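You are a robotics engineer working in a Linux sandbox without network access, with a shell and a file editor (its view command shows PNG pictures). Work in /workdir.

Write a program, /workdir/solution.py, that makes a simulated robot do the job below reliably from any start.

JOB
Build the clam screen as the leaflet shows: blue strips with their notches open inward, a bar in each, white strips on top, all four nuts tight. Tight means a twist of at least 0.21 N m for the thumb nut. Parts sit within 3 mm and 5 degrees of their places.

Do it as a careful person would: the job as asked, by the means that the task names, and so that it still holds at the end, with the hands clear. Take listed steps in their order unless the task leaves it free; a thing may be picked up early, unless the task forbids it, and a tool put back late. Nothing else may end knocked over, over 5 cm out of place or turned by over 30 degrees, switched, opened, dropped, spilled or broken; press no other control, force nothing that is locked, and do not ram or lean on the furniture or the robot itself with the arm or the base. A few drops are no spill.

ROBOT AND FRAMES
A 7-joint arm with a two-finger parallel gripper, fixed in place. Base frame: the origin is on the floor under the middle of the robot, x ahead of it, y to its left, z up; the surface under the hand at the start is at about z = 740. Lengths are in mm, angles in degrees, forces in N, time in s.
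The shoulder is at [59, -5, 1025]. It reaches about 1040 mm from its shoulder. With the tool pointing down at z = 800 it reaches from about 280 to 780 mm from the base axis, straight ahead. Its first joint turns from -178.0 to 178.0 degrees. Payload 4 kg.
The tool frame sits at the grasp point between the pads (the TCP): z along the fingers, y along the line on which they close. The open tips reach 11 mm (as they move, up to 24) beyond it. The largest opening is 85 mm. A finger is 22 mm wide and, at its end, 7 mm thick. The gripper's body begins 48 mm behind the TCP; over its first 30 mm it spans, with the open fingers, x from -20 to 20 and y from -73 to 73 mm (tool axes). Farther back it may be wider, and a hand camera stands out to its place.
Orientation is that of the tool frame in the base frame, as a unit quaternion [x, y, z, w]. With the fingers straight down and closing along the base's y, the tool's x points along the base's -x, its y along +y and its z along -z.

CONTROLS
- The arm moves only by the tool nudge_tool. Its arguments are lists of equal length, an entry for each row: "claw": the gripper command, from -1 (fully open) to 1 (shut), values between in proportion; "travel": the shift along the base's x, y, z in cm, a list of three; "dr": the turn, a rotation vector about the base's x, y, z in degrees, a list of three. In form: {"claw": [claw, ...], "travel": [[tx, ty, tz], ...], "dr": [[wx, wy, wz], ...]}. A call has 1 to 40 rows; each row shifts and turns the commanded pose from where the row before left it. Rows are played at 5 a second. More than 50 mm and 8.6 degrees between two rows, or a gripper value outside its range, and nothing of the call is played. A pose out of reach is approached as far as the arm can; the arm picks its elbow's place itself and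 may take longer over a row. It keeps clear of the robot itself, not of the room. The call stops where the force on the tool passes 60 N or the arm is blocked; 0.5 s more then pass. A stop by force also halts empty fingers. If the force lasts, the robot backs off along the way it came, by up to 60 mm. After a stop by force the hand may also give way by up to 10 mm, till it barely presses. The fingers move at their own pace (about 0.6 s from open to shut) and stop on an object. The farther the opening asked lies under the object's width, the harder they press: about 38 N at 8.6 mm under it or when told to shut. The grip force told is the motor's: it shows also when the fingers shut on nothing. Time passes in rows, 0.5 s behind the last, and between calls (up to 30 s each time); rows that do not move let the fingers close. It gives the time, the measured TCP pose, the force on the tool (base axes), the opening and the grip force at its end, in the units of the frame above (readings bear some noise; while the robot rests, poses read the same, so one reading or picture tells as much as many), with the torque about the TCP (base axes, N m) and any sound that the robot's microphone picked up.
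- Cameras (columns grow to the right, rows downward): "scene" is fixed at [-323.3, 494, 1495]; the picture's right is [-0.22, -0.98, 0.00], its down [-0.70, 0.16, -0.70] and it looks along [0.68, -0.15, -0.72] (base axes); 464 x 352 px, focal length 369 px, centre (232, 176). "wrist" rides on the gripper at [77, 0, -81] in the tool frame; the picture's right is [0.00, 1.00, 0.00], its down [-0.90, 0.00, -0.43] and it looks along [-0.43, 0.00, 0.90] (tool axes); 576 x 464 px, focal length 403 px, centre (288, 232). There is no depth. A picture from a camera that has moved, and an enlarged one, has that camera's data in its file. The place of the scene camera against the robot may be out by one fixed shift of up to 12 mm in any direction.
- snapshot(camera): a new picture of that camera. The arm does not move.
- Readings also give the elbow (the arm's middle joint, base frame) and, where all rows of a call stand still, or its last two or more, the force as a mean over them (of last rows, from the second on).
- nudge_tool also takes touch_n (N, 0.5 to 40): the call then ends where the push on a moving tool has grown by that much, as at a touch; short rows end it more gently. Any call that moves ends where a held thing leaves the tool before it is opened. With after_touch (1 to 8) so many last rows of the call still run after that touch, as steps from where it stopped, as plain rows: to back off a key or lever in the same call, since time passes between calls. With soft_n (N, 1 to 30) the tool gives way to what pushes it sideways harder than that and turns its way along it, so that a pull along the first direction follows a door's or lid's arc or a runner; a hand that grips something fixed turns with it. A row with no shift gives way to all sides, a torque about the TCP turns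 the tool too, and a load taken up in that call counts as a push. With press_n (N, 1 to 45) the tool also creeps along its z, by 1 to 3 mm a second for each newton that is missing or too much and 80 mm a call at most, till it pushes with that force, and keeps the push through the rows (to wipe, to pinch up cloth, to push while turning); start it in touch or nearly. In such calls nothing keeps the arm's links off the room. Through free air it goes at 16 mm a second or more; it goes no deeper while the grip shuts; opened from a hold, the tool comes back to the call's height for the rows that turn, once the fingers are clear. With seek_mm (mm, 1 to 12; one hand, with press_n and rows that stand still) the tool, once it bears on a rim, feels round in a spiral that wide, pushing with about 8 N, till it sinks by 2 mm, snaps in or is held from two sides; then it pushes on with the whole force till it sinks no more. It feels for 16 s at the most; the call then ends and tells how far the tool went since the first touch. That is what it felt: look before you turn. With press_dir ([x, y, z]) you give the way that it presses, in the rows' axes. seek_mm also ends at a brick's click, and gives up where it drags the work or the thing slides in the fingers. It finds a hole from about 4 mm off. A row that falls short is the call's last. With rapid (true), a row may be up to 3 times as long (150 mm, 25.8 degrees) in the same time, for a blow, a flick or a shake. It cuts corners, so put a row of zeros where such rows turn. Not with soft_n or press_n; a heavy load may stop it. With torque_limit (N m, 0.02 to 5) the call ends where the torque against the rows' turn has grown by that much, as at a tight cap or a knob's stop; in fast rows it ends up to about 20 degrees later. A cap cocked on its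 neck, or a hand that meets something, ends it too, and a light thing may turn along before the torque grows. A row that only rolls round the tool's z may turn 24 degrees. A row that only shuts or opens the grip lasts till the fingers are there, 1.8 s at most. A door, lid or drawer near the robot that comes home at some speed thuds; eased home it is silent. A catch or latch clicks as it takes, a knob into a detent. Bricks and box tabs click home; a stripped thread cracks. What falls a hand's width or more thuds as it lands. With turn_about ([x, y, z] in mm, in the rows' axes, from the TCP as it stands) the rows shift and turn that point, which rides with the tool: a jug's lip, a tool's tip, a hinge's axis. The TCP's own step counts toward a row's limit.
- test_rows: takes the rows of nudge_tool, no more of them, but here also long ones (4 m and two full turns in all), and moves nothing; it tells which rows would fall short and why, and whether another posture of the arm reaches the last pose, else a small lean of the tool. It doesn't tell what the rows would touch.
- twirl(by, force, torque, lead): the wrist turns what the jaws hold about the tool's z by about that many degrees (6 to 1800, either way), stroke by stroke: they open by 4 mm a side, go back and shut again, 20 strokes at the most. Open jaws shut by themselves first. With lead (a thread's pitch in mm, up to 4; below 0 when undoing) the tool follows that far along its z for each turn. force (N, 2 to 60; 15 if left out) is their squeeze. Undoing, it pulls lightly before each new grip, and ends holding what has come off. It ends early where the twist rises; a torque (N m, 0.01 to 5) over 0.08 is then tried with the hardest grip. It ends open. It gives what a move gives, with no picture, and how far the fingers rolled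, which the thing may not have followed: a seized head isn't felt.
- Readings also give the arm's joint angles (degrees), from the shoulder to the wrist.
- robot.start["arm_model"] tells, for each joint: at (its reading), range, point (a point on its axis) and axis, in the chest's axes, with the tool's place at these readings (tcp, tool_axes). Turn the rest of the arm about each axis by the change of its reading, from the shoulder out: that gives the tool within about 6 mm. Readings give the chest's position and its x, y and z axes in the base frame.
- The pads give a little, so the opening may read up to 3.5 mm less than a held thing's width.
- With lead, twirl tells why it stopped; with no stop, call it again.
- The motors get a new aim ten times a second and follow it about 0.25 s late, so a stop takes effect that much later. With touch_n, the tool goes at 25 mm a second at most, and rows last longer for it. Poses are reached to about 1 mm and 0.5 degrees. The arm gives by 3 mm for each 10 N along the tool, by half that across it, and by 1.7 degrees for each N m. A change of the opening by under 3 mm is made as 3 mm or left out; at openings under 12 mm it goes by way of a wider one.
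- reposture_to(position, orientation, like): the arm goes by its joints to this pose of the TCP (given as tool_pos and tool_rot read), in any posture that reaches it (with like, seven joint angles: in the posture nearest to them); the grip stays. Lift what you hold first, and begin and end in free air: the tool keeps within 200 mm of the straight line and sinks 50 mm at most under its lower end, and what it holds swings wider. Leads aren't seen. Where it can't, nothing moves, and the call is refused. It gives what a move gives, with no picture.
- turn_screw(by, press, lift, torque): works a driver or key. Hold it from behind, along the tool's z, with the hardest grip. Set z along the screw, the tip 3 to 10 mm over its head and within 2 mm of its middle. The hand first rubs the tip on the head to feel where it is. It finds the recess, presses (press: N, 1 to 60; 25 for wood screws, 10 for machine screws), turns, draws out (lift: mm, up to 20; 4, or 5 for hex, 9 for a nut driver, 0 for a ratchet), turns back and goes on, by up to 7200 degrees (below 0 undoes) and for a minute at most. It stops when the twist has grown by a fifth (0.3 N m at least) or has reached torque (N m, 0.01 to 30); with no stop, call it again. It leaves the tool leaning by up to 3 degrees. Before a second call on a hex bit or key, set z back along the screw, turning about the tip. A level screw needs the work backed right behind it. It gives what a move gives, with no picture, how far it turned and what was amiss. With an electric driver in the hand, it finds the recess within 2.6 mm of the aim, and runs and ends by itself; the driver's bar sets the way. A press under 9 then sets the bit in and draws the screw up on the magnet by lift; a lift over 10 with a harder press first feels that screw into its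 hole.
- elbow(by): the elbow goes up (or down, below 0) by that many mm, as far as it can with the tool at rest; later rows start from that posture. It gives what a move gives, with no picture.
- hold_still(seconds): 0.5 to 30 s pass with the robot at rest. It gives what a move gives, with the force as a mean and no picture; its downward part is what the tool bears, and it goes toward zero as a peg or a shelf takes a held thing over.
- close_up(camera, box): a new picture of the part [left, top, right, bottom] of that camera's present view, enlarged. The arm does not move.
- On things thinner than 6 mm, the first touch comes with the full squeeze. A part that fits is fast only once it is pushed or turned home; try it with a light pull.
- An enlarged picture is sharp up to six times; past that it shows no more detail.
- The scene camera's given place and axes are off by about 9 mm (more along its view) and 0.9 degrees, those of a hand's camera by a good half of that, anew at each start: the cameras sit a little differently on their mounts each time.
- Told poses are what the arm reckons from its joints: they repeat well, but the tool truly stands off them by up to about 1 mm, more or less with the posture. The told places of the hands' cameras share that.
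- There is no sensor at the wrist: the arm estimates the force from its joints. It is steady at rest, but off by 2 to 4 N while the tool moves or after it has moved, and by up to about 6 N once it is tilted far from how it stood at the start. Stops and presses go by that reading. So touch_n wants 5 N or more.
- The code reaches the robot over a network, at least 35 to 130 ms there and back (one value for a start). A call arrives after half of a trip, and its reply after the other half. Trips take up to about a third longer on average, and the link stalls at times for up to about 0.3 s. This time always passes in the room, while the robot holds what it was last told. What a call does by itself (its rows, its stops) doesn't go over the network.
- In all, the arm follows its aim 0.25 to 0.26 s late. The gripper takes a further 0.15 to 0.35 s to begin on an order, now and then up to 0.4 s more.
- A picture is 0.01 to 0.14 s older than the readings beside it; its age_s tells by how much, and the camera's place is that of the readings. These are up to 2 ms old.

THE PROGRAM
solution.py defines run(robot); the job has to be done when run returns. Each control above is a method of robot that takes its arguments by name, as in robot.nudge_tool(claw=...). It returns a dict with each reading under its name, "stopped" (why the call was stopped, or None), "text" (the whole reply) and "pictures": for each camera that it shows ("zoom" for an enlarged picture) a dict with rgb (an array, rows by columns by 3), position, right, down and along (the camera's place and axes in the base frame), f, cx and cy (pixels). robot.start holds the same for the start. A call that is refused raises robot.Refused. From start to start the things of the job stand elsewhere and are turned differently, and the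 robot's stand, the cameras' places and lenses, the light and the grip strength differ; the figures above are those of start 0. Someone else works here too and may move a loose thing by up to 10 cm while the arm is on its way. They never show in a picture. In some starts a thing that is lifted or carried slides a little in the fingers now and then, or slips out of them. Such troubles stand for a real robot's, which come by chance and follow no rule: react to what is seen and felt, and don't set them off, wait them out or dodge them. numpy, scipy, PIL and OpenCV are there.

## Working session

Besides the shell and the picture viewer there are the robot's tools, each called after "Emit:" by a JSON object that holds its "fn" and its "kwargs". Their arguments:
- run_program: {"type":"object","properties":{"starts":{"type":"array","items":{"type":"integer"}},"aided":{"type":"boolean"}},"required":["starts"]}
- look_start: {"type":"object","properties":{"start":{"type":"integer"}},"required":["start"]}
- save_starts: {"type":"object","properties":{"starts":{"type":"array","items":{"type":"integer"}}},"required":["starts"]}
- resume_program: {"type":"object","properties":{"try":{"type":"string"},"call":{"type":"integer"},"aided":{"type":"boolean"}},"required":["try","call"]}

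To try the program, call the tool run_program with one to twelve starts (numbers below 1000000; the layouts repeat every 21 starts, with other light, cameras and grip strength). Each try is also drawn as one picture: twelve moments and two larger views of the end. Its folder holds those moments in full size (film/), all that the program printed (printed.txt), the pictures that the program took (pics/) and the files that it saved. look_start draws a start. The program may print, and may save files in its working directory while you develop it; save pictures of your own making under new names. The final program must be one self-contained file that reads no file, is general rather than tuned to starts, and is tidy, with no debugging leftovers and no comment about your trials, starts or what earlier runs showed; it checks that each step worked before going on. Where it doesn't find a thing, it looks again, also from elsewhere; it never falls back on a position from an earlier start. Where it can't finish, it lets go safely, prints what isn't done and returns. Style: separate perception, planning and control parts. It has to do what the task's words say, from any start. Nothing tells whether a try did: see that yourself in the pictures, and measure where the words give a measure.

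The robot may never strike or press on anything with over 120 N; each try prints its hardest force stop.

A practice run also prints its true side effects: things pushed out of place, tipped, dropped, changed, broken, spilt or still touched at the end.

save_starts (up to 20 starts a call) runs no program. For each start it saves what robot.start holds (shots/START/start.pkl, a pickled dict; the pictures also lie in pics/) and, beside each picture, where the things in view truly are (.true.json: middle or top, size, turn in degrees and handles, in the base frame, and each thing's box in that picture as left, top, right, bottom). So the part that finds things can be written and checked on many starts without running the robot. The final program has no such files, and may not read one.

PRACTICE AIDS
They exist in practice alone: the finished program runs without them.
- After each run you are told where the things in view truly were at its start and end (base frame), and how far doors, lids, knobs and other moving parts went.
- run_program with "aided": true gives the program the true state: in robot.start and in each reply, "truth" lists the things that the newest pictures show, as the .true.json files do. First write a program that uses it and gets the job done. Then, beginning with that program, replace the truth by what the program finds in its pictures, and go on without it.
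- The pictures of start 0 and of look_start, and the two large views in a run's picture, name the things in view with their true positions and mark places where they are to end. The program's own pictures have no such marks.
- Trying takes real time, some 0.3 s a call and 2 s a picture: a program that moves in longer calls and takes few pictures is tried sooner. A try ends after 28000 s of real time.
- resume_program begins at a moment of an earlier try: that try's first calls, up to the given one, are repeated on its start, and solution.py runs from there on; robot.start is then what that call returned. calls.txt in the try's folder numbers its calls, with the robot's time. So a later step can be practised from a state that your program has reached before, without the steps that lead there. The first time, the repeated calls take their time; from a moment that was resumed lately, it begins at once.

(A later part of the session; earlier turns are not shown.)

```bash
cd /workdir && cat src/40_arm.py src/30_plan.py
```

```text
# ------------------------------------------------------------------- control

class Arm:
    """Plays poses on the robot, and keeps track of the pose that it is commanded to."""

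    ROWS = 40
    TOUCH = 8.0

    def __init__(self, robot):
        self.robot = robot
        self.opening, self.holding = FULL_OPENING, False
        self._read(robot.start)

    def _read(self, reply, aim=None):
        self.pose = Pose(reply["tool_pos"], Rotation.from_quat(reply["tool_rot"]).as_matrix())
        self.width, self.joints = reply["width"], reply["joint angles"]
        self.aim = self.pose if aim is None or reply["stopped"] else aim
        return reply

    def _rows(self, poses, openings):
        path = [self.aim] + poses
        return {"claw": [1 - 2 * opening / FULL_OPENING for opening in openings],
                "travel": [((b.p - a.p) / 10).tolist() for a, b in zip(path, poses)],
                "dr": [a.turn_to(b).tolist() for a, b in zip(path, poses)]}

    def _play(self, poses, openings=None, **options):
        """Runs through the poses, a row each; returns why it was stopped, if it was."""
        openings = openings or [self.opening] * len(poses)
        self.holding &= openings[-1] == 0
        for k in range(0, len(poses), self.ROWS):
            path, grips = poses[k:k + self.ROWS], openings[k:k + self.ROWS]
            stopped = self._read(self.robot.nudge_tool(**self._rows(path, grips), **options), path[-1])["stopped"]
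            self.opening = grips[-1]
            if (self.holding and self.width < 5) or "left the tool" in (stopped or ""):
                self.holding = False
                raise Slip("the part slipped out of the fingers")
            if stopped:
                return stopped
        return None

    @staticmethod
    def _line(start, goal, pace):
        count = max(np.linalg.norm(goal.p - start.p) / pace, np.linalg.norm(start.turn_to(goal)) / 7.5, 1)
        return [start.toward(goal, share) for share in np.linspace(0, 1, int(np.ceil(count)) + 1)[1:]]

    def passes(self, poses):
        """Whether the robot can follow these poses without reaching a joint's end or meeting its own body."""
        poses = poses[::-1][::len(poses) // self.ROWS + 1][::-1]
        return "fall short" not in self.robot.test_rows(**self._rows(poses, [self.opening] * len(poses)))["text"]

    def follow(self, poses, opening=None):
        """Moves through free air and comes to rest; a new opening is taken at carrying height."""
        poses = self._line(self.aim, poses[0], 45) + poses[1:] + poses[-1:] * 2
        high = np.maximum.accumulate([pose.p[2] > TRANSIT - 2 for pose in poses])
        stopped = self._play(poses, [opening if up and opening is not None else self.opening for up in high])
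        miss, turn = np.linalg.norm(self.pose.p - self.aim.p), np.linalg.norm(self.aim.turn_to(self.pose))
        self.aim = self.aim.toward(self.pose, 1.0 if miss > 2 or turn > 0.6 else 0.3)
        if stopped:
            raise Trouble(f"the arm was stopped: {stopped}")
        if miss > 12 or turn > 5:
            raise Shortfall("the arm fell short of its goal")

    def move(self, goal, pace=40.0):
        self.follow(self._line(self.aim, goal, pace))

    def rise(self, height, pace=25.0):
        self.move(self.aim.moved(height * UP), pace)

    def settle(self, goal, mark=(0, 0, 0)):
        """Brings this point of the tool exactly to goal; always from above, because of the joints' friction."""
        above = goal.moved(8 * UP)
        for _ in range(5):
            self.follow(self._line(self.aim, above, 40) + self._line(above, goal, 4))
            if span(self.pose(mark), goal(mark)) < 0.55 and np.abs(self.pose.turn_to(goal)).max() < 0.2:
                return

    def feel(self, *goals, pace=4.0, force=TOUCH):
        """Moves gently through these poses; returns whether a touch ended the move."""
        poses = [pose for a, b in zip((self.aim,) + goals, goals) for pose in self._line(a, b, pace)]
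        return bool(self._play(poses, touch_n=force))

    def lower_to(self, height, pace=4.0, force=TOUCH):
        return self.feel(self.aim.at_height(height), pace=pace, force=force)

    def seek(self, radius):
        """Presses down and feels round for a hole."""
        self._play([self.aim] * 4, press_n=9, seek_mm=radius, press_dir=[0, 0, -1])
        self.aim = self.pose

    def circle(self):
        """Moves in widening rounds, bearing down so slightly that the thing below isn't dragged along."""
        low = self.aim.moved(-1.2 * UP)
        rounds = np.linspace(0.7, 3.0, 36)[:, None] * unit(36.0 * np.arange(36))
        self._play([low.moved(shift) for shift in rounds] + [low] * 3)

    def sway(self, reach):
        """Presses down lightly while the hand goes to and fro by this level vector."""
        shares = np.r_[0, 0:3, 3, 3:-3:-1, -3, -3:1, 0] / 3
        self._play([self.aim.moved(share * reach) for share in shares], press_n=8, press_dir=[0, 0, -1])
        self.aim = self.pose

    def grip(self, opening):
        """Opens or shuts the fingers; returns their width."""
        self._play([self.aim], [opening])
        self.holding = opening == 0 and self.width > 5
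        return self.width

    @property
    def contorted(self):
        """Whether the elbow has wandered aside or the wrist has flipped."""
        return abs(self.joints[2]) > 35 or self.joints[5] < 0

    def straighten(self, joints):
        """Takes the posture nearest to these joint angles, if the robot finds a way; the tool ends where it is."""
        with contextlib.suppress(self.robot.Refused):
            self._read(self.robot.reposture_to(position=self.aim.p.tolist(), like=joints.tolist(),
                                               orientation=Rotation.from_matrix(self.aim.R).as_quat().tolist()))

    def twirl(self, torque):
        """Screws a nut on for some strokes; returns the turn and whether the torque was reached."""
        reply = self._read(self.robot.twirl(by=1800, lead=THREAD, torque=torque))
        self.opening = self.width
        return abs(reply["fingers rolled"]), "torque asked for" in (reply["stopped"] or "")


# ------------------------------------------------------------------ planning

TRANSIT = TABLE + 105.0
HOVER = 26.0
OPENINGS = {"blue": (40, 34, 30), "white": (40, 34, 30), "bar": (24, 20), "nut": (44, 38)}
MARKS = {"blue": (STUD_X, 15.2), "white": (STUD_X, 10.0), "bar": (91.5, 10.0)}
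PITCHES = (0, -7, 7, -14, 14, -20, 20)
ROLLS = {"blue": (0, -7, 7), "white": (0, -7, 7), "bar": (0, -8, 8, -15, 15), "nut": (0,)}
SWING = (-30, -20, -10, 0, 15, 25, 35, 45, 55)
ROOM = {"blue": 24.0, "white": 24.0, "bar": 40.0, "nut": 24.0}
ROOM_SLACK = 10.0
TIP_HEIGHT = {"blue": 2.7, "white": 2.5, "bar": -0.7, "nut": 5.5}

SURVEY = ([(azimuth, 560, 1290, 0, 34, 0) for azimuth in (96, 68, 40, 12, -16, -44)]
          + [(azimuth, 455, 1200, 0, 8, 0) for azimuth in (-40, -6, 28, 62, 96)])


def seats():
    """All places to fill, in the frame's axes and in the leaflet's order."""
    rails = [Part(kind, Pose((0, side * STUD_Y, SEAT[kind])), side * (kind == "blue"))
             for kind in ("blue", "white") for side in (1, -1)]
    bars = [Part("bar", Pose.level(x, 0, SEAT["bar"], 90)) for x in NOTCHES]
    nuts = [Part("nut", Pose((x * STUD_X, y * STUD_Y, STUD_TOP - NUT_ENTRY)))
            for x, y in ((1, 1), (-1, -1), (-1, 1), (1, -1))]
    return rails[:2] + bars + rails[2:] + nuts


def beside(seat):
    """Where a held part waits so that one picture shows both it and the frame, in the frame's axes."""
    inward = -np.sign(seat.pose.p[1]) * np.array([0.0, 1.0, 0.0])
    shift = {"bar": (25, 0), "nut": (-40, 0)}.get(seat.kind, (25, 45))
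    return seat.pose.moved(shift[0] * seat.pose.R[:, 0] + shift[1] * inward).at_height(STUD_TOP + 12)


def finger_points(opening):
    inner, tip = opening / 2, fingertip(opening)
    levels = ((tip, 0), (tip, 7), (tip / 2, 10), (0, 0), (-8, 14), (-16, 23), (-25, 32), (-36, 36))
    return np.vstack([lattice((-11, 0, 11), (-inner - y, inner + y), z) for z, y in levels])


HAND_BODY = np.vstack([
    lattice((-20, 20), np.linspace(-73, 73, 7), (-48, -78)),
    lattice((55, 80, 102), (-25, 0, 25), (-68, -112)),
    *[50 * unit(np.arange(0.0, 360.0, 30.0)) - depth * UP for depth in (100, 160, 220, 300)]])


def frame_boxes(frame):
    boxes = end_plates(frame)
    for half in (frame, frame @ Pose.level(heading=180)):
        boxes.append(Box(half, (-FRAME_HALF[0], RAIL_INNER, 0), (*FRAME_HALF, RAIL_TOP)))
        boxes += [Box(half @ Pose((x, STUD_Y, 0)), (-4, -4, 0), (4, 4, STUD_TOP)) for x in (-STUD_X, STUD_X)]
    return boxes


def leaflet_boxes(leaflet):
    board = leaflet @ Pose(R=euler("y", np.degrees(np.arctan2(LEAFLET_DEPTH, LEAFLET_TOP))))
    return [Box(board, (0, -LEAFLET_HALF, 0), (80, LEAFLET_HALF, np.hypot(LEAFLET_DEPTH, LEAFLET_TOP))),
            Box(leaflet, (0, -LEAFLET_HALF, 0), (LEAFLET_DEPTH + 20, LEAFLET_HALF, 12))]


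def swept(frame, goal, margin=0.0):
    """The areas that the frame covers on its way to goal."""
    return [frame_area(frame.toward(goal, share), margin) for share in np.linspace(0, 1, 5)]


ROBOT_BASE = Box(Pose(), (-200, -80, 0), (125, 240, 1100))


@dataclass
class Grasp:
    """How to take a part and where it then goes; sight, pick and hold are the tool in the part's axes."""
    part: Part
    sight: Pose
    pick: Pose
    hold: Pose
    opening: float
    seat: Part


class Reach:
    """What the arm can do, from its link lengths, with the elbow up."""

    def __init__(self, start):
        model = start["arm_model"]
        points = np.array(model["point"] + [model["tcp"]]) + start["chest position"]
        self.shoulder = np.r_[points[0, :2], points[1, 2]]
        self.upper, self.fore, self.hand = np.linalg.norm(points[[3, 5, 7]] - points[[1, 3, 5]], axis=1)
        self.shortfalls = []

    def azimuth(self, point):
        return bearing(point - self.shoulder)

    def joints(self, tool):
        """The joint angles for a pose, or None if the wrist is too far or too near."""
        wrist = tool((0, 0, -self.hand)) - self.shoulder
        distance, radial = np.linalg.norm(wrist), unit(bearing(wrist))
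        if not 280 < distance < self.upper + self.fore - 12:
            return None
        rise = np.arcsin(wrist[2] / distance) + np.arccos(
            (self.upper ** 2 + distance ** 2 - self.fore ** 2) / (2 * self.upper * distance))
        upper, sideways = np.cos(rise) * radial + np.sin(rise) * UP, np.cross(UP, radial)
        forearm = (wrist - self.upper * upper) / self.fore
        x, y, z = tool.R.T
        return np.degrees([np.arctan2(radial[1], radial[0]), np.pi / 2 - rise, 0, np.arccos(upper @ forearm),
                           np.arctan2(z @ sideways, z @ np.cross(sideways, forearm)), np.arccos(z @ forearm),
                           np.arctan2(y @ forearm, x @ forearm)])

    def excess(self, joints):
        """By how many degrees a posture goes beyond what the arm follows reliably."""
        if joints is None:
            return 60.0
        lean, swing, bend = joints[1], abs(joints[4]), joints[5]
        return max(0.0, (10 - lean) / 4, swing - 65, 12 - bend, bend - 108)

    def effort(self, tool):
        """How awkward a pose is: 0 when easy, more where the arm has fallen short, infinite when out of reach."""
        joints = self.joints(tool)
        if self.excess(joints) > 0:
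            return np.inf
        elbow, swing, bend, twist = np.abs(joints[3:])
        strain = (ramp(elbow, 36, 21) + ramp(elbow, 130, 140) + ramp(swing, 30, 65) + ramp(bend, 30, 12)
                  + ramp(twist, 135, 180) + ramp(twist, 110, 150) * ramp(bend, 80, 100))
        failures = sum(np.linalg.norm(tool.p - other.p) < 90 and np.linalg.norm(tool.turn_to(other)) < 25
                       for other in self.shortfalls)
        return float(2 * strain + twist / 200 + 5 * failures)

    def stance(self, tool, twist_near=0.0):
        """(azimuth, radius, height, twist, pitch, roll) of a pose."""
        azimuth = self.azimuth(tool.p)
        heading, pitch, roll = hand_angles(tool)
        twist = twist_near + wrap(heading - azimuth - twist_near)
        return np.array([azimuth, span(tool.p, self.shoulder), tool.p[2], twist, pitch, roll])

    def pose(self, stance):
        azimuth, radius, height, twist, pitch, roll = stance
        return hand_pose(self.shoulder + radius * unit(azimuth), azimuth + twist, pitch, roll).at_height(height)


class Planner:
    """Chooses viewpoints, grasps, routes and resting places that are in reach and clear."""

    def __init__(self, scene, eye, reach):
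        self.scene, self.eye, self.reach = scene, eye, reach
        self.failed_picks = []

    def obstacles(self, but=None):
        scene, boxes = self.scene, [ROBOT_BASE]
        if scene.leaflet:
            boxes += leaflet_boxes(scene.leaflet)
        if scene.frame:
            boxes += frame_boxes(scene.frame) + [part.box for part in scene.covers]
        return boxes + [part.box for part in scene.loose if part is not but]

    def clearance(self, tools, opening, held=None, but=None, boxes=None):
        own = np.vstack([HAND_BODY, finger_points(opening)] + ([held.outline(count=21)] if held else []))
        points = np.vstack([tool(own) for tool in tools])
        return min(box.distance(points) for box in boxes or self.obstacles(but))

    # routes

    def routes(self, start, wrist_angle, goal, opening, held):
        """Ways from start to goal, up to carrying height, round the robot and down; the clear ones or the best."""
        a = self.reach.stance(start, wrist_angle)
        b = self.reach.stance(goal, a[3])
        if abs(b[3]) > 185:
            b = self.reach.stance(goal)
        first, last = (np.r_[s[:2], max(s[2], TRANSIT), s[3:]] for s in (a, b))
        wanted = min(12.0, self.clearance([self.reach.pose(s) for s in (first, last)], opening, held) - 1)
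        rated = []
        for via in self._detours(first, last, held):
            poses = self._through([first, *via, last])
            merit = min(wanted, self.clearance(poses, opening, held))
            merit -= 5 * max(self.reach.excess(self.reach.joints(pose)) for pose in poses[1:] or poses)
            rated.append((merit, self._through([a, first, *via, last, b])[1:] or [goal]))
            if merit >= wanted:
                yield rated[-1][1]
        rated.sort(key=lambda item: -item[0])
        yield from (route for merit, route in rated if rated[0][0] - 3 < merit < wanted)

    @staticmethod
    def _detours(first, last, held):
        yield []
        for height, radius in ((0, 520), (0, 450), (0, 380), (0, 600), (TABLE + 200, 480), (TABLE + 330, 520)):
            out, back = (np.r_[s[0], radius, max(s[2], height), s[3], s[4:] * bool(held)] for s in (first, last))
            yield [out, back]
            yield [out, np.r_[out[:3], back[3:]], back]
            yield [out, np.r_[back[:3], out[3:]], back]
            yield [np.r_[out[:3], back[3:]]]
< truncated lines 314-342 >
...  hand = hand_pose((0, 0, 0), heading + turn, pitch)
            camera = hand @ self.eye.mount
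            ray = camera.R @ (aside, -0.19, 1) / np.linalg.norm((aside, 0.19, 1))
            slant = min((4 * abs(ray @ way - 0.42) for way in slants), default=np.hypot(*ray[:2]))
            for farther in (1.0, 1.2, 1.45):
                tool = hand.moved(middle - farther * distance * ray - camera.p)
                local = (tool @ self.eye.mount).inverse(middle + offsets)
                right, down = (local[:, :2] / local[:, 2:]).T
                if np.abs(right).max() < 0.62 and -0.52 < down.min() and down.max() < 0.15:
                    yield self.reach.effort(tool) + 3 * slant + 2 * farther + abs(turn) / 250, tool
                    break

    def calibration_poses(self):
        """Poses that show the frame's nearest corners from close by, with the hand turned different ways."""
        corners = self.scene.frame(lattice((-STUD_X + 20, STUD_X - 20), (-STUD_Y + 15, STUD_Y - 15), RAIL_TOP))
        corner = min(corners, key=lambda point: abs(span(point, self.reach.shoulder) - 470))
        poses = []
        for twist, distance, pitch in ((0, 220, 15), (-100, 190, 10), (-100, 135, 0), (100, 135, 0), (100, 190, 10)):
            hand = hand_pose((0, 0, 0), self.reach.azimuth(corner) + twist, pitch)
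            camera = hand @ self.eye.mount
            tool = hand.moved(corner - distance * camera.R @ (0, -0.15, 0.99) - camera.p)
            tool = tool.at_height(max(tool.p[2], TRANSIT))
            if self.reach.effort(tool) < np.inf and self.clearance([tool], FULL_OPENING) > 15:
                poses.append(tool)
        return poses

    def upright(self, point, heading):
        """The easier of the two upright tool poses at this point that lie along heading."""
        return min((hand_pose(point, heading + turn) for turn in (0, 180)), key=self.reach.effort)

    # grasps

    def can_take(self, part, seat):
        """Whether a part can be taken for this seat as it lies, and hasn't been missed there twice."""
        with contextlib.suppress(Trouble):
            return not part.overturned and self.misses_on(part) < 2 and bool(self.grasp([part], seat))
        return False

    def easiest(self, parts, seat):
        try:
            return self.grasp(parts, seat)[0]
        except Trouble:
            return min(parts, key=lambda part: abs(span(part.pose.p, self.reach.shoulder) - 500))

    def tool_on(self, part, pitch, roll, opening):
        """The tool in a part's axes: the tips low on it, and its hole or end in the camera's sight."""
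        hand = hand_pose((0, 0, 0), 0, pitch, roll)
        tip = hand((0, 0, fingertip(SIZE[part.kind][1])))
        lowest = hand(finger_points(opening))[:, 2].min()
        floor = 1.5 - (RACK_LIFT if part.pose.p[2] > TABLE + 1 and part.kind == "bar" else 0)
        z = max(TIP_HEIGHT[part.kind] - tip[2] - (part.kind == "nut") * 0.15 * abs(pitch), floor - lowest)
        pad = hand((0, 0, (z - SIZE[part.kind][2] * 0.6) / -hand.R[2, 2]))
        if part.kind == "nut":
            return hand.moved((-pad[0], -pad[1], z))
        farthest = 26.0 if part.kind == "bar" else 95.0
        x = min(self.sighting(part, hand.at_height(z)).p[0], farthest - pad[0])
        return hand.moved((x, -pad[1], z))

    def sighting(self, part, tool):
        """The tool shifted along a part until the part's hole or end is well inside the picture."""
        if part.kind not in MARKS:
            return tool
        mark_x, mark_z = MARKS[part.kind]
        camera = tool @ self.eye.mount
        ray = camera.R @ (0, -0.42, 1)
        return tool.moved((mark_x - camera.p[0] - ray[0] * (camera.p[2] - mark_z) / -ray[2], 0, 0))

    def grasp(self, parts, seat=None):
        """The easiest way to take one of these parts such that it can then go to this seat."""
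        kind, options = parts[0].kind, []
        turns = range(0, 360, 30) if kind == "nut" else (0, 180)
        for pitch in PITCHES:
            hold = self.tool_on(parts[0], pitch, 0, OPENINGS[kind][0])
            ways = [(self._seat_effort(way, hold), way) for way in map(seat.turned, turns)] if seat else [(0, None)]
            for part, turn, roll in itertools.product(parts, turns, ROLLS[kind]):
                turned = part.turned(turn)
                cost, way = min((item for item in ways if not (seat and turned.wall) or item[1].wall == turned.wall),
                                key=lambda item: item[0])
                if cost < np.inf:
                    tool = turned.pose @ self.tool_on(part, pitch, roll, OPENINGS[kind][0])
                    cost += (abs(pitch) / 7) ** 1.5 / 2 + abs(roll) / (10 if kind == "bar" else 2.5)
                    cost += max(self.reach.effort(tool), self.reach.effort(tool.at_height(TRANSIT)))
                    cost += 4 * (1 - part.score) + self._doubt(tool)
                    options.append((cost, part, turned, pitch, roll, way))
        options = sorted((option for option in options if option[0] < np.inf), key=lambda option: option[0])
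        for margin in (3.0, 1.0):
            for _, part, turned, pitch, roll, way in options[:120]:
                for opening in OPENINGS[kind]:
                    pick = self.tool_on(part, pitch, roll, opening)
                    sight = self.sighting(part, pick.moved(HOVER * UP))
                    tools = [turned.pose @ tool for tool in (pick, pick.moved(8 * UP), pick.moved(HOVER * UP), sight)]
                    if self.clearance(tools, opening, but=part) > margin:
                        return part, Grasp(turned, sight, pick, self.tool_on(part, pitch, 0, opening), opening, way)
        raise Trouble(f"found no way to take the {kind}")

    def rough_grasp(self, part):
        """The tool pose and opening for taking a strip or bar that lies anyhow."""
        kind, options = part.kind, []
        for pitch, roll, opening in itertools.product(PITCHES + (-32, 32), ROLLS[kind], OPENINGS[kind]):
            hold = self.tool_on(part, pitch, roll, opening)
            for turn, shift in itertools.product((0, 180), np.linspace(-0.42, 0.42, 13) * SIZE[kind][0]):
                tool = part.turned(turn).pose @ hold.moved((shift - hold.p[0], 0, 0))
                options.append((abs(pitch) / 10 + abs(roll) / 5 + (shift / 60) ** 2, tool, opening))
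        return self._roomiest(options)

    def righting_grasp(self, nut):
        """The tool pose and opening for taking a fallen nut, and the pitch to swing to before letting it go.

        The swing leaves the nut to drop upright, or from upside down onto its rim. Where there is no room
        for that, the nut is only carried off as it lies.
        """
        tilt, middle, options = nut.pose.tilt, nut.pose((0, 0, np.mean(WHEEL[1:]))), []
        floor = max(TABLE, nut.pose(nut_outline())[:, 2].min() - 5)
        for turn, first in itertools.product(range(0, 360, 15), SWING):
            heading = bearing(nut.pose.R[:, 2]) + turn
            hand = hand_pose((0, 0, 0), heading, first)
            tool = hand.moved(middle - hand((0, 0, fingertip(2 * WHEEL[0]) - 9)))
            tool = tool.moved(max(0, floor + 1.5 - tool(finger_points(2 * WHEEL[0]))[:, 2].min()) * UP)
            skew = 8 * abs(hand.R[:, 1] @ nut.pose.R[:, 2])
            for last in SWING:
                left = (hand_pose((0, 0, 0), heading, last) @ hand.inverse @ nut.pose).tilt
                gains = left < 25 or left < tilt - 72
                if gains or last == first:
                    cost = skew + (left / 10 if gains else 10 + tilt / 20) + (abs(first) + abs(last)) / 40
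                    options += [(cost, tool, opening, last) for opening in (44, 38, 33)]
        return self._roomiest(options)

    def _roomiest(self, options):
        """The best of (cost, tool, opening, ...) once effort and lack of room count too; without its cost."""
        rated = [(cost + max(self.reach.effort(tool), self.reach.effort(tool.at_height(TRANSIT)))
                  + self._doubt(tool) - opening / 10, tool, opening, *rest) for cost, tool, opening, *rest in options]
        best, least = None, np.inf
        for cost, tool, opening, *rest in sorted(rated, key=lambda option: option[0]):
            if cost >= least:
                break
            cost += 2 * max(0, 4 - self.clearance([tool.moved(rise * UP) for rise in (0, 8, HOVER)], opening))
            if cost < least:
                best, least = (tool, opening, *rest), cost
        if best is None:
            raise Trouble("can't reach the fallen part")
        return best

    def misses_on(self, part):
        """How many picks have failed where this part lies."""
        return sum(part.box.distance(np.r_[failed.p[:2], part.axis[:, 2].mean()]) < 12 for failed in self.failed_picks)

    def _doubt(self, tool):
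        """Extra cost of a pick for each that failed at the same place, more so if it was turned the same."""
        return sum(1 + (np.linalg.norm(tool.turn_to(failed)) < 5)
                   for failed in self.failed_picks if span(tool.p, failed.p) < 18)

    def _seat_effort(self, seat, hold):
        frame = self.scene.frame
        tools = [frame @ seat.pose @ hold, frame @ beside(seat) @ hold]
        if self.clearance(tools, OPENINGS[seat.kind][0], boxes=leaflet_boxes(self.scene.leaflet)) < 8:
            return np.inf
        return max(self.reach.effort(tool) for tool in tools + [tools[0].at_height(TRANSIT)])

    # moving the frame, and things out of its way

    def workable(self, frame, spare=0.0):
        """Whether the upright hand can turn right round over each stud."""
        for stud in frame(lattice((-STUD_X, STUD_X), (-STUD_Y, STUD_Y), SEAT["nut"] + 28)):
            outward = unit(self.reach.azimuth(stud))
            for shift in (spare * outward + 30 * UP, -spare * outward):
                if np.isinf(self.reach.effort(hand_pose(stud + shift, bearing(outward)))):
                    return False
            sweep = stud + 106 * unit(np.arange(0.0, 360.0, 10.0)) + 68 * UP
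            if leaflet_boxes(self.scene.leaflet)[0].distance(sweep) < 8 + spare:
                return False
        return True

    def frame_move(self):
        """The workable place that the frame can be drawn to most easily, with only nuts in the way."""
        frame, best, least = self.scene.frame, None, np.inf
        steps = lattice(np.arange(-200, 201, 8), np.arange(-200, 201, 8), np.arange(-27, 28, 3))
        lengths = np.linalg.norm(steps * (1, 1, 2.5), axis=1)
        for k in np.argsort(lengths):
            if lengths[k] > least:
                break
            goal = Pose.level(*(frame.p[:2] + steps[k, :2]), TABLE, frame.heading + steps[k, 2])
            corners = goal(lattice(*[(-half, half) for half in FRAME_HALF], 0))
            if self.scene.inset(corners).min() > 5 and self.workable(goal, 8.0):
                cost = lengths[k] + sum(4 * lack if lack <= ROOM_SLACK else 40 if part.kind == "nut" else np.inf
                                        for part, lack in self._crowding(goal))
                if cost < least:
                    best, least = goal, cost
        if best is None:
            raise Trouble("found no place for the frame within reach")
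        return best

    def _crowding(self, goal):
        """Each loose part, with how much of the room beside it the frame would take on its way to goal."""
        areas = swept(self.scene.frame, goal)
        for part in self.scene.loose:
            gaps = [area.distance(part.outline()) for area in areas]
            yield part, max(0.0, min(gaps[0], ROOM[part.kind]) - min(gaps))

    def in_the_way(self, goal):
        return [part for part, lack in self._crowding(goal) if lack > ROOM_SLACK]

    def frame_hold(self, goal):
        """How to draw the frame toward goal: the tool in the frame's axes, the width gripped, the place reached.

        A bare frame is led by a rail. One with parts on it is towed by an end plate, and trails behind that.
        """
        frame, options = self.scene.frame, []
        if self.scene.fitted:
            width = FRAME_HALF[0] - PLATE_INNER
            for end in lattice((-PLATE_INNER - width / 2, PLATE_INNER + width / 2), 0, 0):
                place = Pose.level(*goal(end), bearing(end[0] * (goal(end) - frame(-0.6 * end)))) @ Pose(-end)
                options += [(span(place(-end), goal(-end)) / 5 + abs(pitch) / 10, hand_pose(end + 40 * UP, heading, pitch), place)
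                            for heading, pitch in itertools.product((90, 270), PITCHES)]
        else:
            width = FRAME_HALF[1] - RAIL_INNER
            options = [(abs(x) / 40, hand_pose((x, y, 30), heading), goal)
                       for x, y, heading in itertools.product((0, -40, 40, -80, 80), (-STUD_Y, STUD_Y), (0, 180))]
        rated = [(cost + max(self.reach.effort((at @ hold).at_height(TRANSIT)) for at in (frame, place)), hold, place)
                 for cost, hold, place in options if self.clearance([frame @ hold], width + 16) > 3]
        cost, hold, place = min(rated, key=lambda option: option[0], default=(np.inf, None, None))
        if np.isinf(cost):
            raise Trouble("can't reach the frame")
        return hold, width, place

    def free_spot(self, held, frame):
        """A place on bare table for the held part, off the frame's way to this place; None if there is none."""
        best, least = None, np.inf
        for cost, x, y, heading in self._vacancies(held, frame):
            if cost >= least:
                break
            place = Pose.level(x, y, TABLE, heading)
            tool = place @ held.pose.inverse
            cost += 1.5 * (self.reach.effort(tool.at_height(TRANSIT)) + self.reach.effort(tool))
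            if cost < least and self.clearance([tool], OPENINGS[held.kind][0]) > 8:
                best, least = place, cost
        return best

    def _vacancies(self, held, frame):
        """Rows of (cost, x, y, heading) where a part could lie; the roomy ones near the frame first."""
        scene, around = self.scene, np.arange(-17, 18) * CELL
        room = np.min([box.distances(SURROUNDINGS) for box in self.obstacles() + swept(scene.frame, frame, 6.0)], 0)
        inset = scene.inset(SURROUNDINGS)
        merit = np.where(scene.bare & (room > 6) & (inset > 2), np.minimum(room, 38) + np.minimum(inset, 28), 0)
        radius, way = (np.linalg.norm((SURROUNDINGS - point)[..., :2], axis=-1) for point in (self.reach.shoulder, frame.p))
        rows = []
        for heading in range(0, 360, 15):
            footprint = held.at(Pose.level(heading=heading)).box.distances(plan_grid(around, around, 0)) < 9
            worst = cv2.erode(merit, footprint.astype(np.uint8))
            free = (worst > 0) & (330 < radius) & (radius < 770)
            rows.append(np.c_[(way / 300 - worst / 8)[free], SURROUNDINGS[free, :2], np.full(free.sum(), heading)])
        rows = np.vstack(rows)
        return rows[rows[:, 0].argsort()]
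```

```bash
cd /workdir && sed -n 165,250p src/50_build.py; cat /tmp/x13.py; cat /tmp/x7.py; cat dev/tail.py
```

```text
        self.arm.move(place @ hold, pace=8)
        self.scene.frame = place
        self.arm.grip(width + 16)
        self.find_frame()

    # taking parts

    def look_for(self, part):
        """Looks at the place of a loose part; returns the parts of its kind that are seen whole there."""
        view = self.look_at(part.outline(12), 300)
        self.scene.forget(part)
        seen = [other for other in self.scene.note_parts(view) if other.kind == part.kind]
        if part.kind == "blue":
            for other in seen:
                other.wall = Gauge(view).wall_side(other.pose)
        return seen

    def find(self, seat):
        """Parts for this seat, freshly seen; if none is where it was, the table is searched."""
        for shift in (None, 5, 14, 9):
            views = self.survey(shift) if shift else []
            for view in views:
                self.scene.note_parts(view)
            for _ in range(COUNT[seat.kind] + 2):
                known = self.scene.of_kind(seat.kind)
                if known and (seen := self.look_for(self.planner.easiest(known, seat))):
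                    return seen
            strangers = [part for view in views if (part := self.scene.stranger_in(view, seat.kind))]
            if strangers and shift > 5:
                self.lost = max(strangers, key=lambda part: part.score - 0.1 * self.planner.misses_on(part))
                raise Trouble(f"a {seat.kind} part lies askew")
        raise DeadEnd(f"can't find a loose {seat.kind} part")

    def fetch(self, seat):
        """Finds and takes a part for this seat; one that can't be taken as it lies counts as fallen."""
        parts = self.find(seat)
        handy = [part for part in parts if self.planner.can_take(part, seat)]
        if not handy:
            self.lost = min(parts, key=self.planner.misses_on)
            self.scene.forget(self.lost)
            raise Trouble(f"the {seat.kind} part lies awkwardly")
        self.pick(handy, seat)

    def pick(self, parts, seat):
        """Takes the easiest of these parts, in a way that suits the seat."""
        source, grasp = self.planner.grasp(parts, seat)
        try:
            self.held = self.close_on(grasp)
        except Trouble:
            self.planner.failed_picks.append(grasp.part.pose @ grasp.pick)
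            raise
        self.seat = grasp.seat
        if source in self.scene.loose:
            self.origin = self.arm.pose
        self.scene.forget(source)
        self.arm.rise(24, pace=8)

    def close_on(self, grasp):
        """Measures the part from close by and shuts the fingers on it; returns it in the tool's axes."""
        part, arm = grasp.part, self.arm
        self.travel(part.pose @ grasp.sight, grasp.opening)
        for _ in range(3):
            measured = Gauge(self.eye.look()).part(part, held=False)
            part = part.at(Pose.level(*measured.p[:2], part.pose.p[2], measured.heading))
            sight = part.pose @ grasp.sight
            if span(sight.p, arm.aim.p) < 4 and abs(arm.aim.turn_to(sight)[2]) < 2:
                break
            arm.move(sight)
        tool = part.pose @ grasp.pick
        arm.feel(tool.moved((HOVER - 4) * UP), tool, pace=6)
        rest = arm.pose.p[2] - tool.p[2]
        if rest > 3 and grasp.pick(finger_points(grasp.opening))[:, 2].min() + rest > 3.5:
            raise Trouble(f"the fingers met something beside the {part.kind} part")
        if rest > 2:
            arm.move(arm.aim.at_height(arm.pose.p[2]))
        if not -3.5 < arm.grip(0) - GRIP_WIDTH[part.kind] < 2.5:
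            raise Trouble(f"missed the {part.kind} part")
        return part.at(grasp.hold.moved(rest * UP).inverse)

    def gauge_held(self, view):
        """Measures how the held part sits. Across the pads it can only be in the middle, and a bar in line."""
        grip = Gauge(view).part(self.held.within(view.tool), held=True).inverse @ view.tool
        x, y, z = grip.p
        if abs(y) > 3:
            raise Trouble(f"the {self.held.kind} part sits askew in the fingers")
        turn = self.held.pose.R.T if self.held.kind == "bar" else grip.R

def _turn(self, n):
    if self.held: self.lost = self.set_down(self.scene.frame)
    s = self.sight_lost(); p = locate(s)
    flat = self.scene.lying_flat([v for v, _ in s], p)
    _say("EXP state", n, flat and flat.wall)
    self.lay_out(p.turned(180) if n % 4 == 1 else p, True)
def _build(self):
    self.get_bearings()
    self.lost = self.find(self.todo[0])[0]; self.scene.forget(self.lost)
    for n in range(7):
        self.retry(lambda: _turn(self, n), 2)
Builder.build = _build

_lu = Builder.line_up; _DROP = dict(n=0, done=set())
def _line_up(self):
    key = len(self.todo)
    if key not in _DROP["done"]:
        _DROP["done"].add(key); arm = self.arm; _DROP["n"] += 1
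        route = next(self.planner.routes(arm.aim, arm.joints[6], self.tool_for(beside(self.seat)), arm.width, self.held))
        r = (5, 6, 4, 7, 5, 3, 6)[_DROP["n"] % 7]; route = (route + route[-1:] * 9)[:r + 1]
        arm._play(route, [0] * (r - 2) + [arm.width + 14] * 3); arm.grip(0); _say("EXP drop", self.held.kind, r)
        raise Slip("test drop")
    _lu(self)
Builder.line_up = _line_up
Builder.tighten = lambda self, seat: None


# ---- dev logging
import warnings; warnings.simplefilter("ignore")
import pickle as _pk, time as _tm, traceback as _tb
np.set_printoptions(suppress=True, linewidth=200, precision=2)
_LOG = open("log.txt", "w", buffering=1); _S = dict(t=0.0, calls=0, pic=0, depth=0, b=None); _REC = []
def _say(*a): print(f"{_S['t']:7.1f} c{_S['calls']:<4}" + " " * _S["depth"], *a, file=_LOG)
def _fmt(x):
    if isinstance(x, Pose): return str(np.r_[x.p, Rotation.from_matrix(x.R).as_euler("ZYX", degrees=True)])
    if isinstance(x, Part): return f"{x.kind}{_fmt(x.pose)}w{x.wall}"
    if isinstance(x, View): return f"pic{x.index}"
    if isinstance(x, (list, tuple)): return "[" + ",".join(map(_fmt, x[:4])) + "]"
    if isinstance(x, Grasp): return f"pick{x.pick.p}{np.array(hand_angles(x.pick))} o{x.opening}"
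    if isinstance(x, float): return f"{x:.2f}"
    if isinstance(x, np.ndarray) and x.size > 6: return "pts"
    return str(x)[:100]
class _Robot:
    def __init__(s, r): s._r = r; s.start = r.start; s.Refused = r.Refused
    def __getattr__(s, name):
        def call(**k):
            _S["calls"] += 1
            try: o = getattr(s._r, name)(**k)
            except s._r.Refused as e: _S["calls"] -= 1; _say("REFUSED", name, e); raise
            _S["t"] = o.get("time", _S["t"])
            if o.get("truth"): _S["truth"] = _S["last"] = o["truth"]
            extra = {x: o[x] for x in o if x not in ("stopped", "text", "time", "tool_pos", "tool_rot", "wrist_force", "wrist_torque", "width", "grasp_force", "joint angles", "elbow", "chest position", "chest axes", "pictures", "truth", "mean force") and not x.startswith("joints allow")}
            if name == "test_rows":
                if "fall short" in o["text"]: _say("? test", o["text"][:200])
            elif name != "snapshot":
                opts = {x: k[x] for x in k if x not in ("claw", "travel", "dr")}
                odd = [l for l in o["text"].split("\n") if ":" not in l[:60]]
                _say(".", name[:5], len(k.get("claw", "")), opts or "", o["tool_pos"], "F", o["wrist_force"], "w", o["width"], "q", [round(q) for q in o["joint angles"]], (o["stopped"] or "")[:110], extra or "", [l[:200] for l in odd if l != o["stopped"]] or "")
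            return o
        return call
def _wrap(cls, name, quiet=False):
    f = getattr(cls, name)
    def g(self, *a, **k):
        if not quiet: _say(">", name, *map(_fmt, a), self.attempt if name == "fit" else "")
        if cls is Builder and name in ("fit", "seat_strip", "seat_bar", "seat_nut", "tighten", "withdraw", "retrieve"): _checkpoint(name)
        if cls is Gauge: _REC.append((name, self.view.index, _pk.dumps((a, k))))
        if name in ("check_strip", "check_bar", "tighten"): _say("  u", round(_S.get("u", 0), 1))
        if name == "let_go" and self.held: _S["u"] = (self.arm.pose @ self.held.pose).p[2] - TABLE
        _S["depth"] += 1
        try: r = f(self, *a, **k)
        except Trouble as e:
            _S["depth"] -= 1
            if not getattr(e, "told", 0): _say("!! TROUBLE", name, f"pic{_S['pic']}", e); e.told = 1
            raise
        _S["depth"] -= 1
        if quiet: _say("=", name, f"pic{_S['pic']}", _fmt(r))
        if name == "part" and k.get("held"): g_ = r.inverse @ self.view.tool; _say("  grip", g_.p, np.array(hand_angles(g_)))
        if cls is Eye and name == "calibrate": _say("  mount", _fmt(self.nominal.inverse @ self.mount))
        if name in ("get_bearings",): _say("  leaflet", _fmt(self.scene.leaflet), [(p.kind, round(p.score, 2)) for p in self.scene.loose]); _say("  nuts", [p.pose.p for p in self.scene.of_kind("nut")])
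        return r
    setattr(cls, name, g)
_VIEWS = {}; _CHECK = []
def _checkpoint(name):
    b = _S["b"]
    _CHECK.append((name, _S["calls"], _pk.dumps(dict(b={k: v for k, v in b.__dict__.items() if k not in ("arm", "eye", "scene", "reach", "planner", "get_bearings")}, scene=b.scene.__dict__, eye={k: v for k, v in b.eye.__dict__.items() if k not in ("robot", "arm")}, claw=b.arm.opening, aim=b.arm.aim, reach=b.reach.__dict__))))
_look = Eye.look
def _look2(self):
    v = _look(self); _S["pic"] += 1; v.index = _S["pic"]
    _VIEWS[v.index] = dict(call=_S["calls"], width=self.arm.width, reading=(v.reading.p, v.reading.R), eye=[(self.nominal.p, self.nominal.R), (self.mount.p, self.mount.R), self.offset], table=self.table_colour, truth=_S.pop("truth", None))
    return v
Eye.look = _look2
for _n, _f in list(vars(Builder).items()):
    if callable(_f) and _n not in ("__init__", "retry", "travel", "look_from", "look_at", "tool_for", "build", "lower_held", "bring_frame_in_reach", "frame_in_reach", "missing", "inspect"): _wrap(Builder, _n, _n in ("gauge_held", "underside", "touch_top", "work_down", "work_home"))
for _n, _f in list(vars(Gauge).items()):
    if callable(_f) and _n[0] != "_": _wrap(Gauge, _n, True)
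_tri = triangulate
def triangulate(s):
    r = _tri(s); _REC.append(("tri", s[0][0].index, _pk.dumps((([(v.index, p) for v, p in s], r), {}))))
    _say("= triangulate", [(v.index, round(p.score, 2)) for v, p in s], _fmt(r), r.axis[:, 2] - TABLE, "truth", sorted([(round(span(t["centre"], r.pose.p)), t["centre"], t["yaw"]) for t in _S.get("last") or []])[:1]); return r
_nl = nut_lie
def nut_lie(s):
    r = _nl(s); _REC.append(("lie2", s[0][0].index, _pk.dumps((([(v.index, p) for v, p in s], r), {}))))
    _say("= nut_lie", [v.index for v, _ in s], meeting_point(s), r.pose((0, 0, 8.5)), "tilt", round(r.pose.tilt), round(bearing(r.pose.R[:, 2]))); return r
_wrap(Planner, "righting_grasp", True); _wrap(Planner, "free_spot", True); _wrap(Scene, "stranger_in", True); _wrap(Scene, "lying_flat", True); _wrap(Eye, "calibrate", True); _wrap(Planner, "grasp", True); _wrap(Planner, "frame_move", True)
_init = Builder.__init__
def _init2(self, robot):
    if _RESUME: robot.start = dict(robot.start, **_RESUME["start"])
    _init(self, robot); _S["b"] = self
    if _RESUME:
        import base64, io
        class U(_pk.Unpickler):
            def find_class(s, m, n): return globals()[n] if n in ("Pose", "Part", "Grasp") else super().find_class(m, n)
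        st = U(io.BytesIO(base64.b64decode(_RESUME["state"]))).load()
        self.__dict__.update(st["b"]); self.scene.__dict__.update(st["scene"]); self.eye.__dict__.update(st["eye"]); self.arm.opening = st["claw"]; self.arm.holding = bool(self.held); self.arm.aim = st["aim"]; self.reach.__dict__.update(st["reach"])
        self.get_bearings = lambda: None; _S["calls"] = _RESUME["call"]
Builder.__init__ = _init2
_run = run
def run(robot):
    import sys, types
    m = sys.modules.setdefault(Pose.__module__, types.ModuleType(Pose.__module__))
    for c in (Pose, Part, Grasp): setattr(m, c.__name__, c)
    try: _run(_Robot(robot))
    except Exception: _say(_tb.format_exc()); raise
    finally:
        _say("cpu", _tm.process_time()); _pk.dump(dict(views=_VIEWS, rec=_REC, check=_CHECK), open("log.pkl", "wb"))
        print("troubles:", sum("!! TROUBLE" in l for l in open("log.txt")))
_RESUME = None
```

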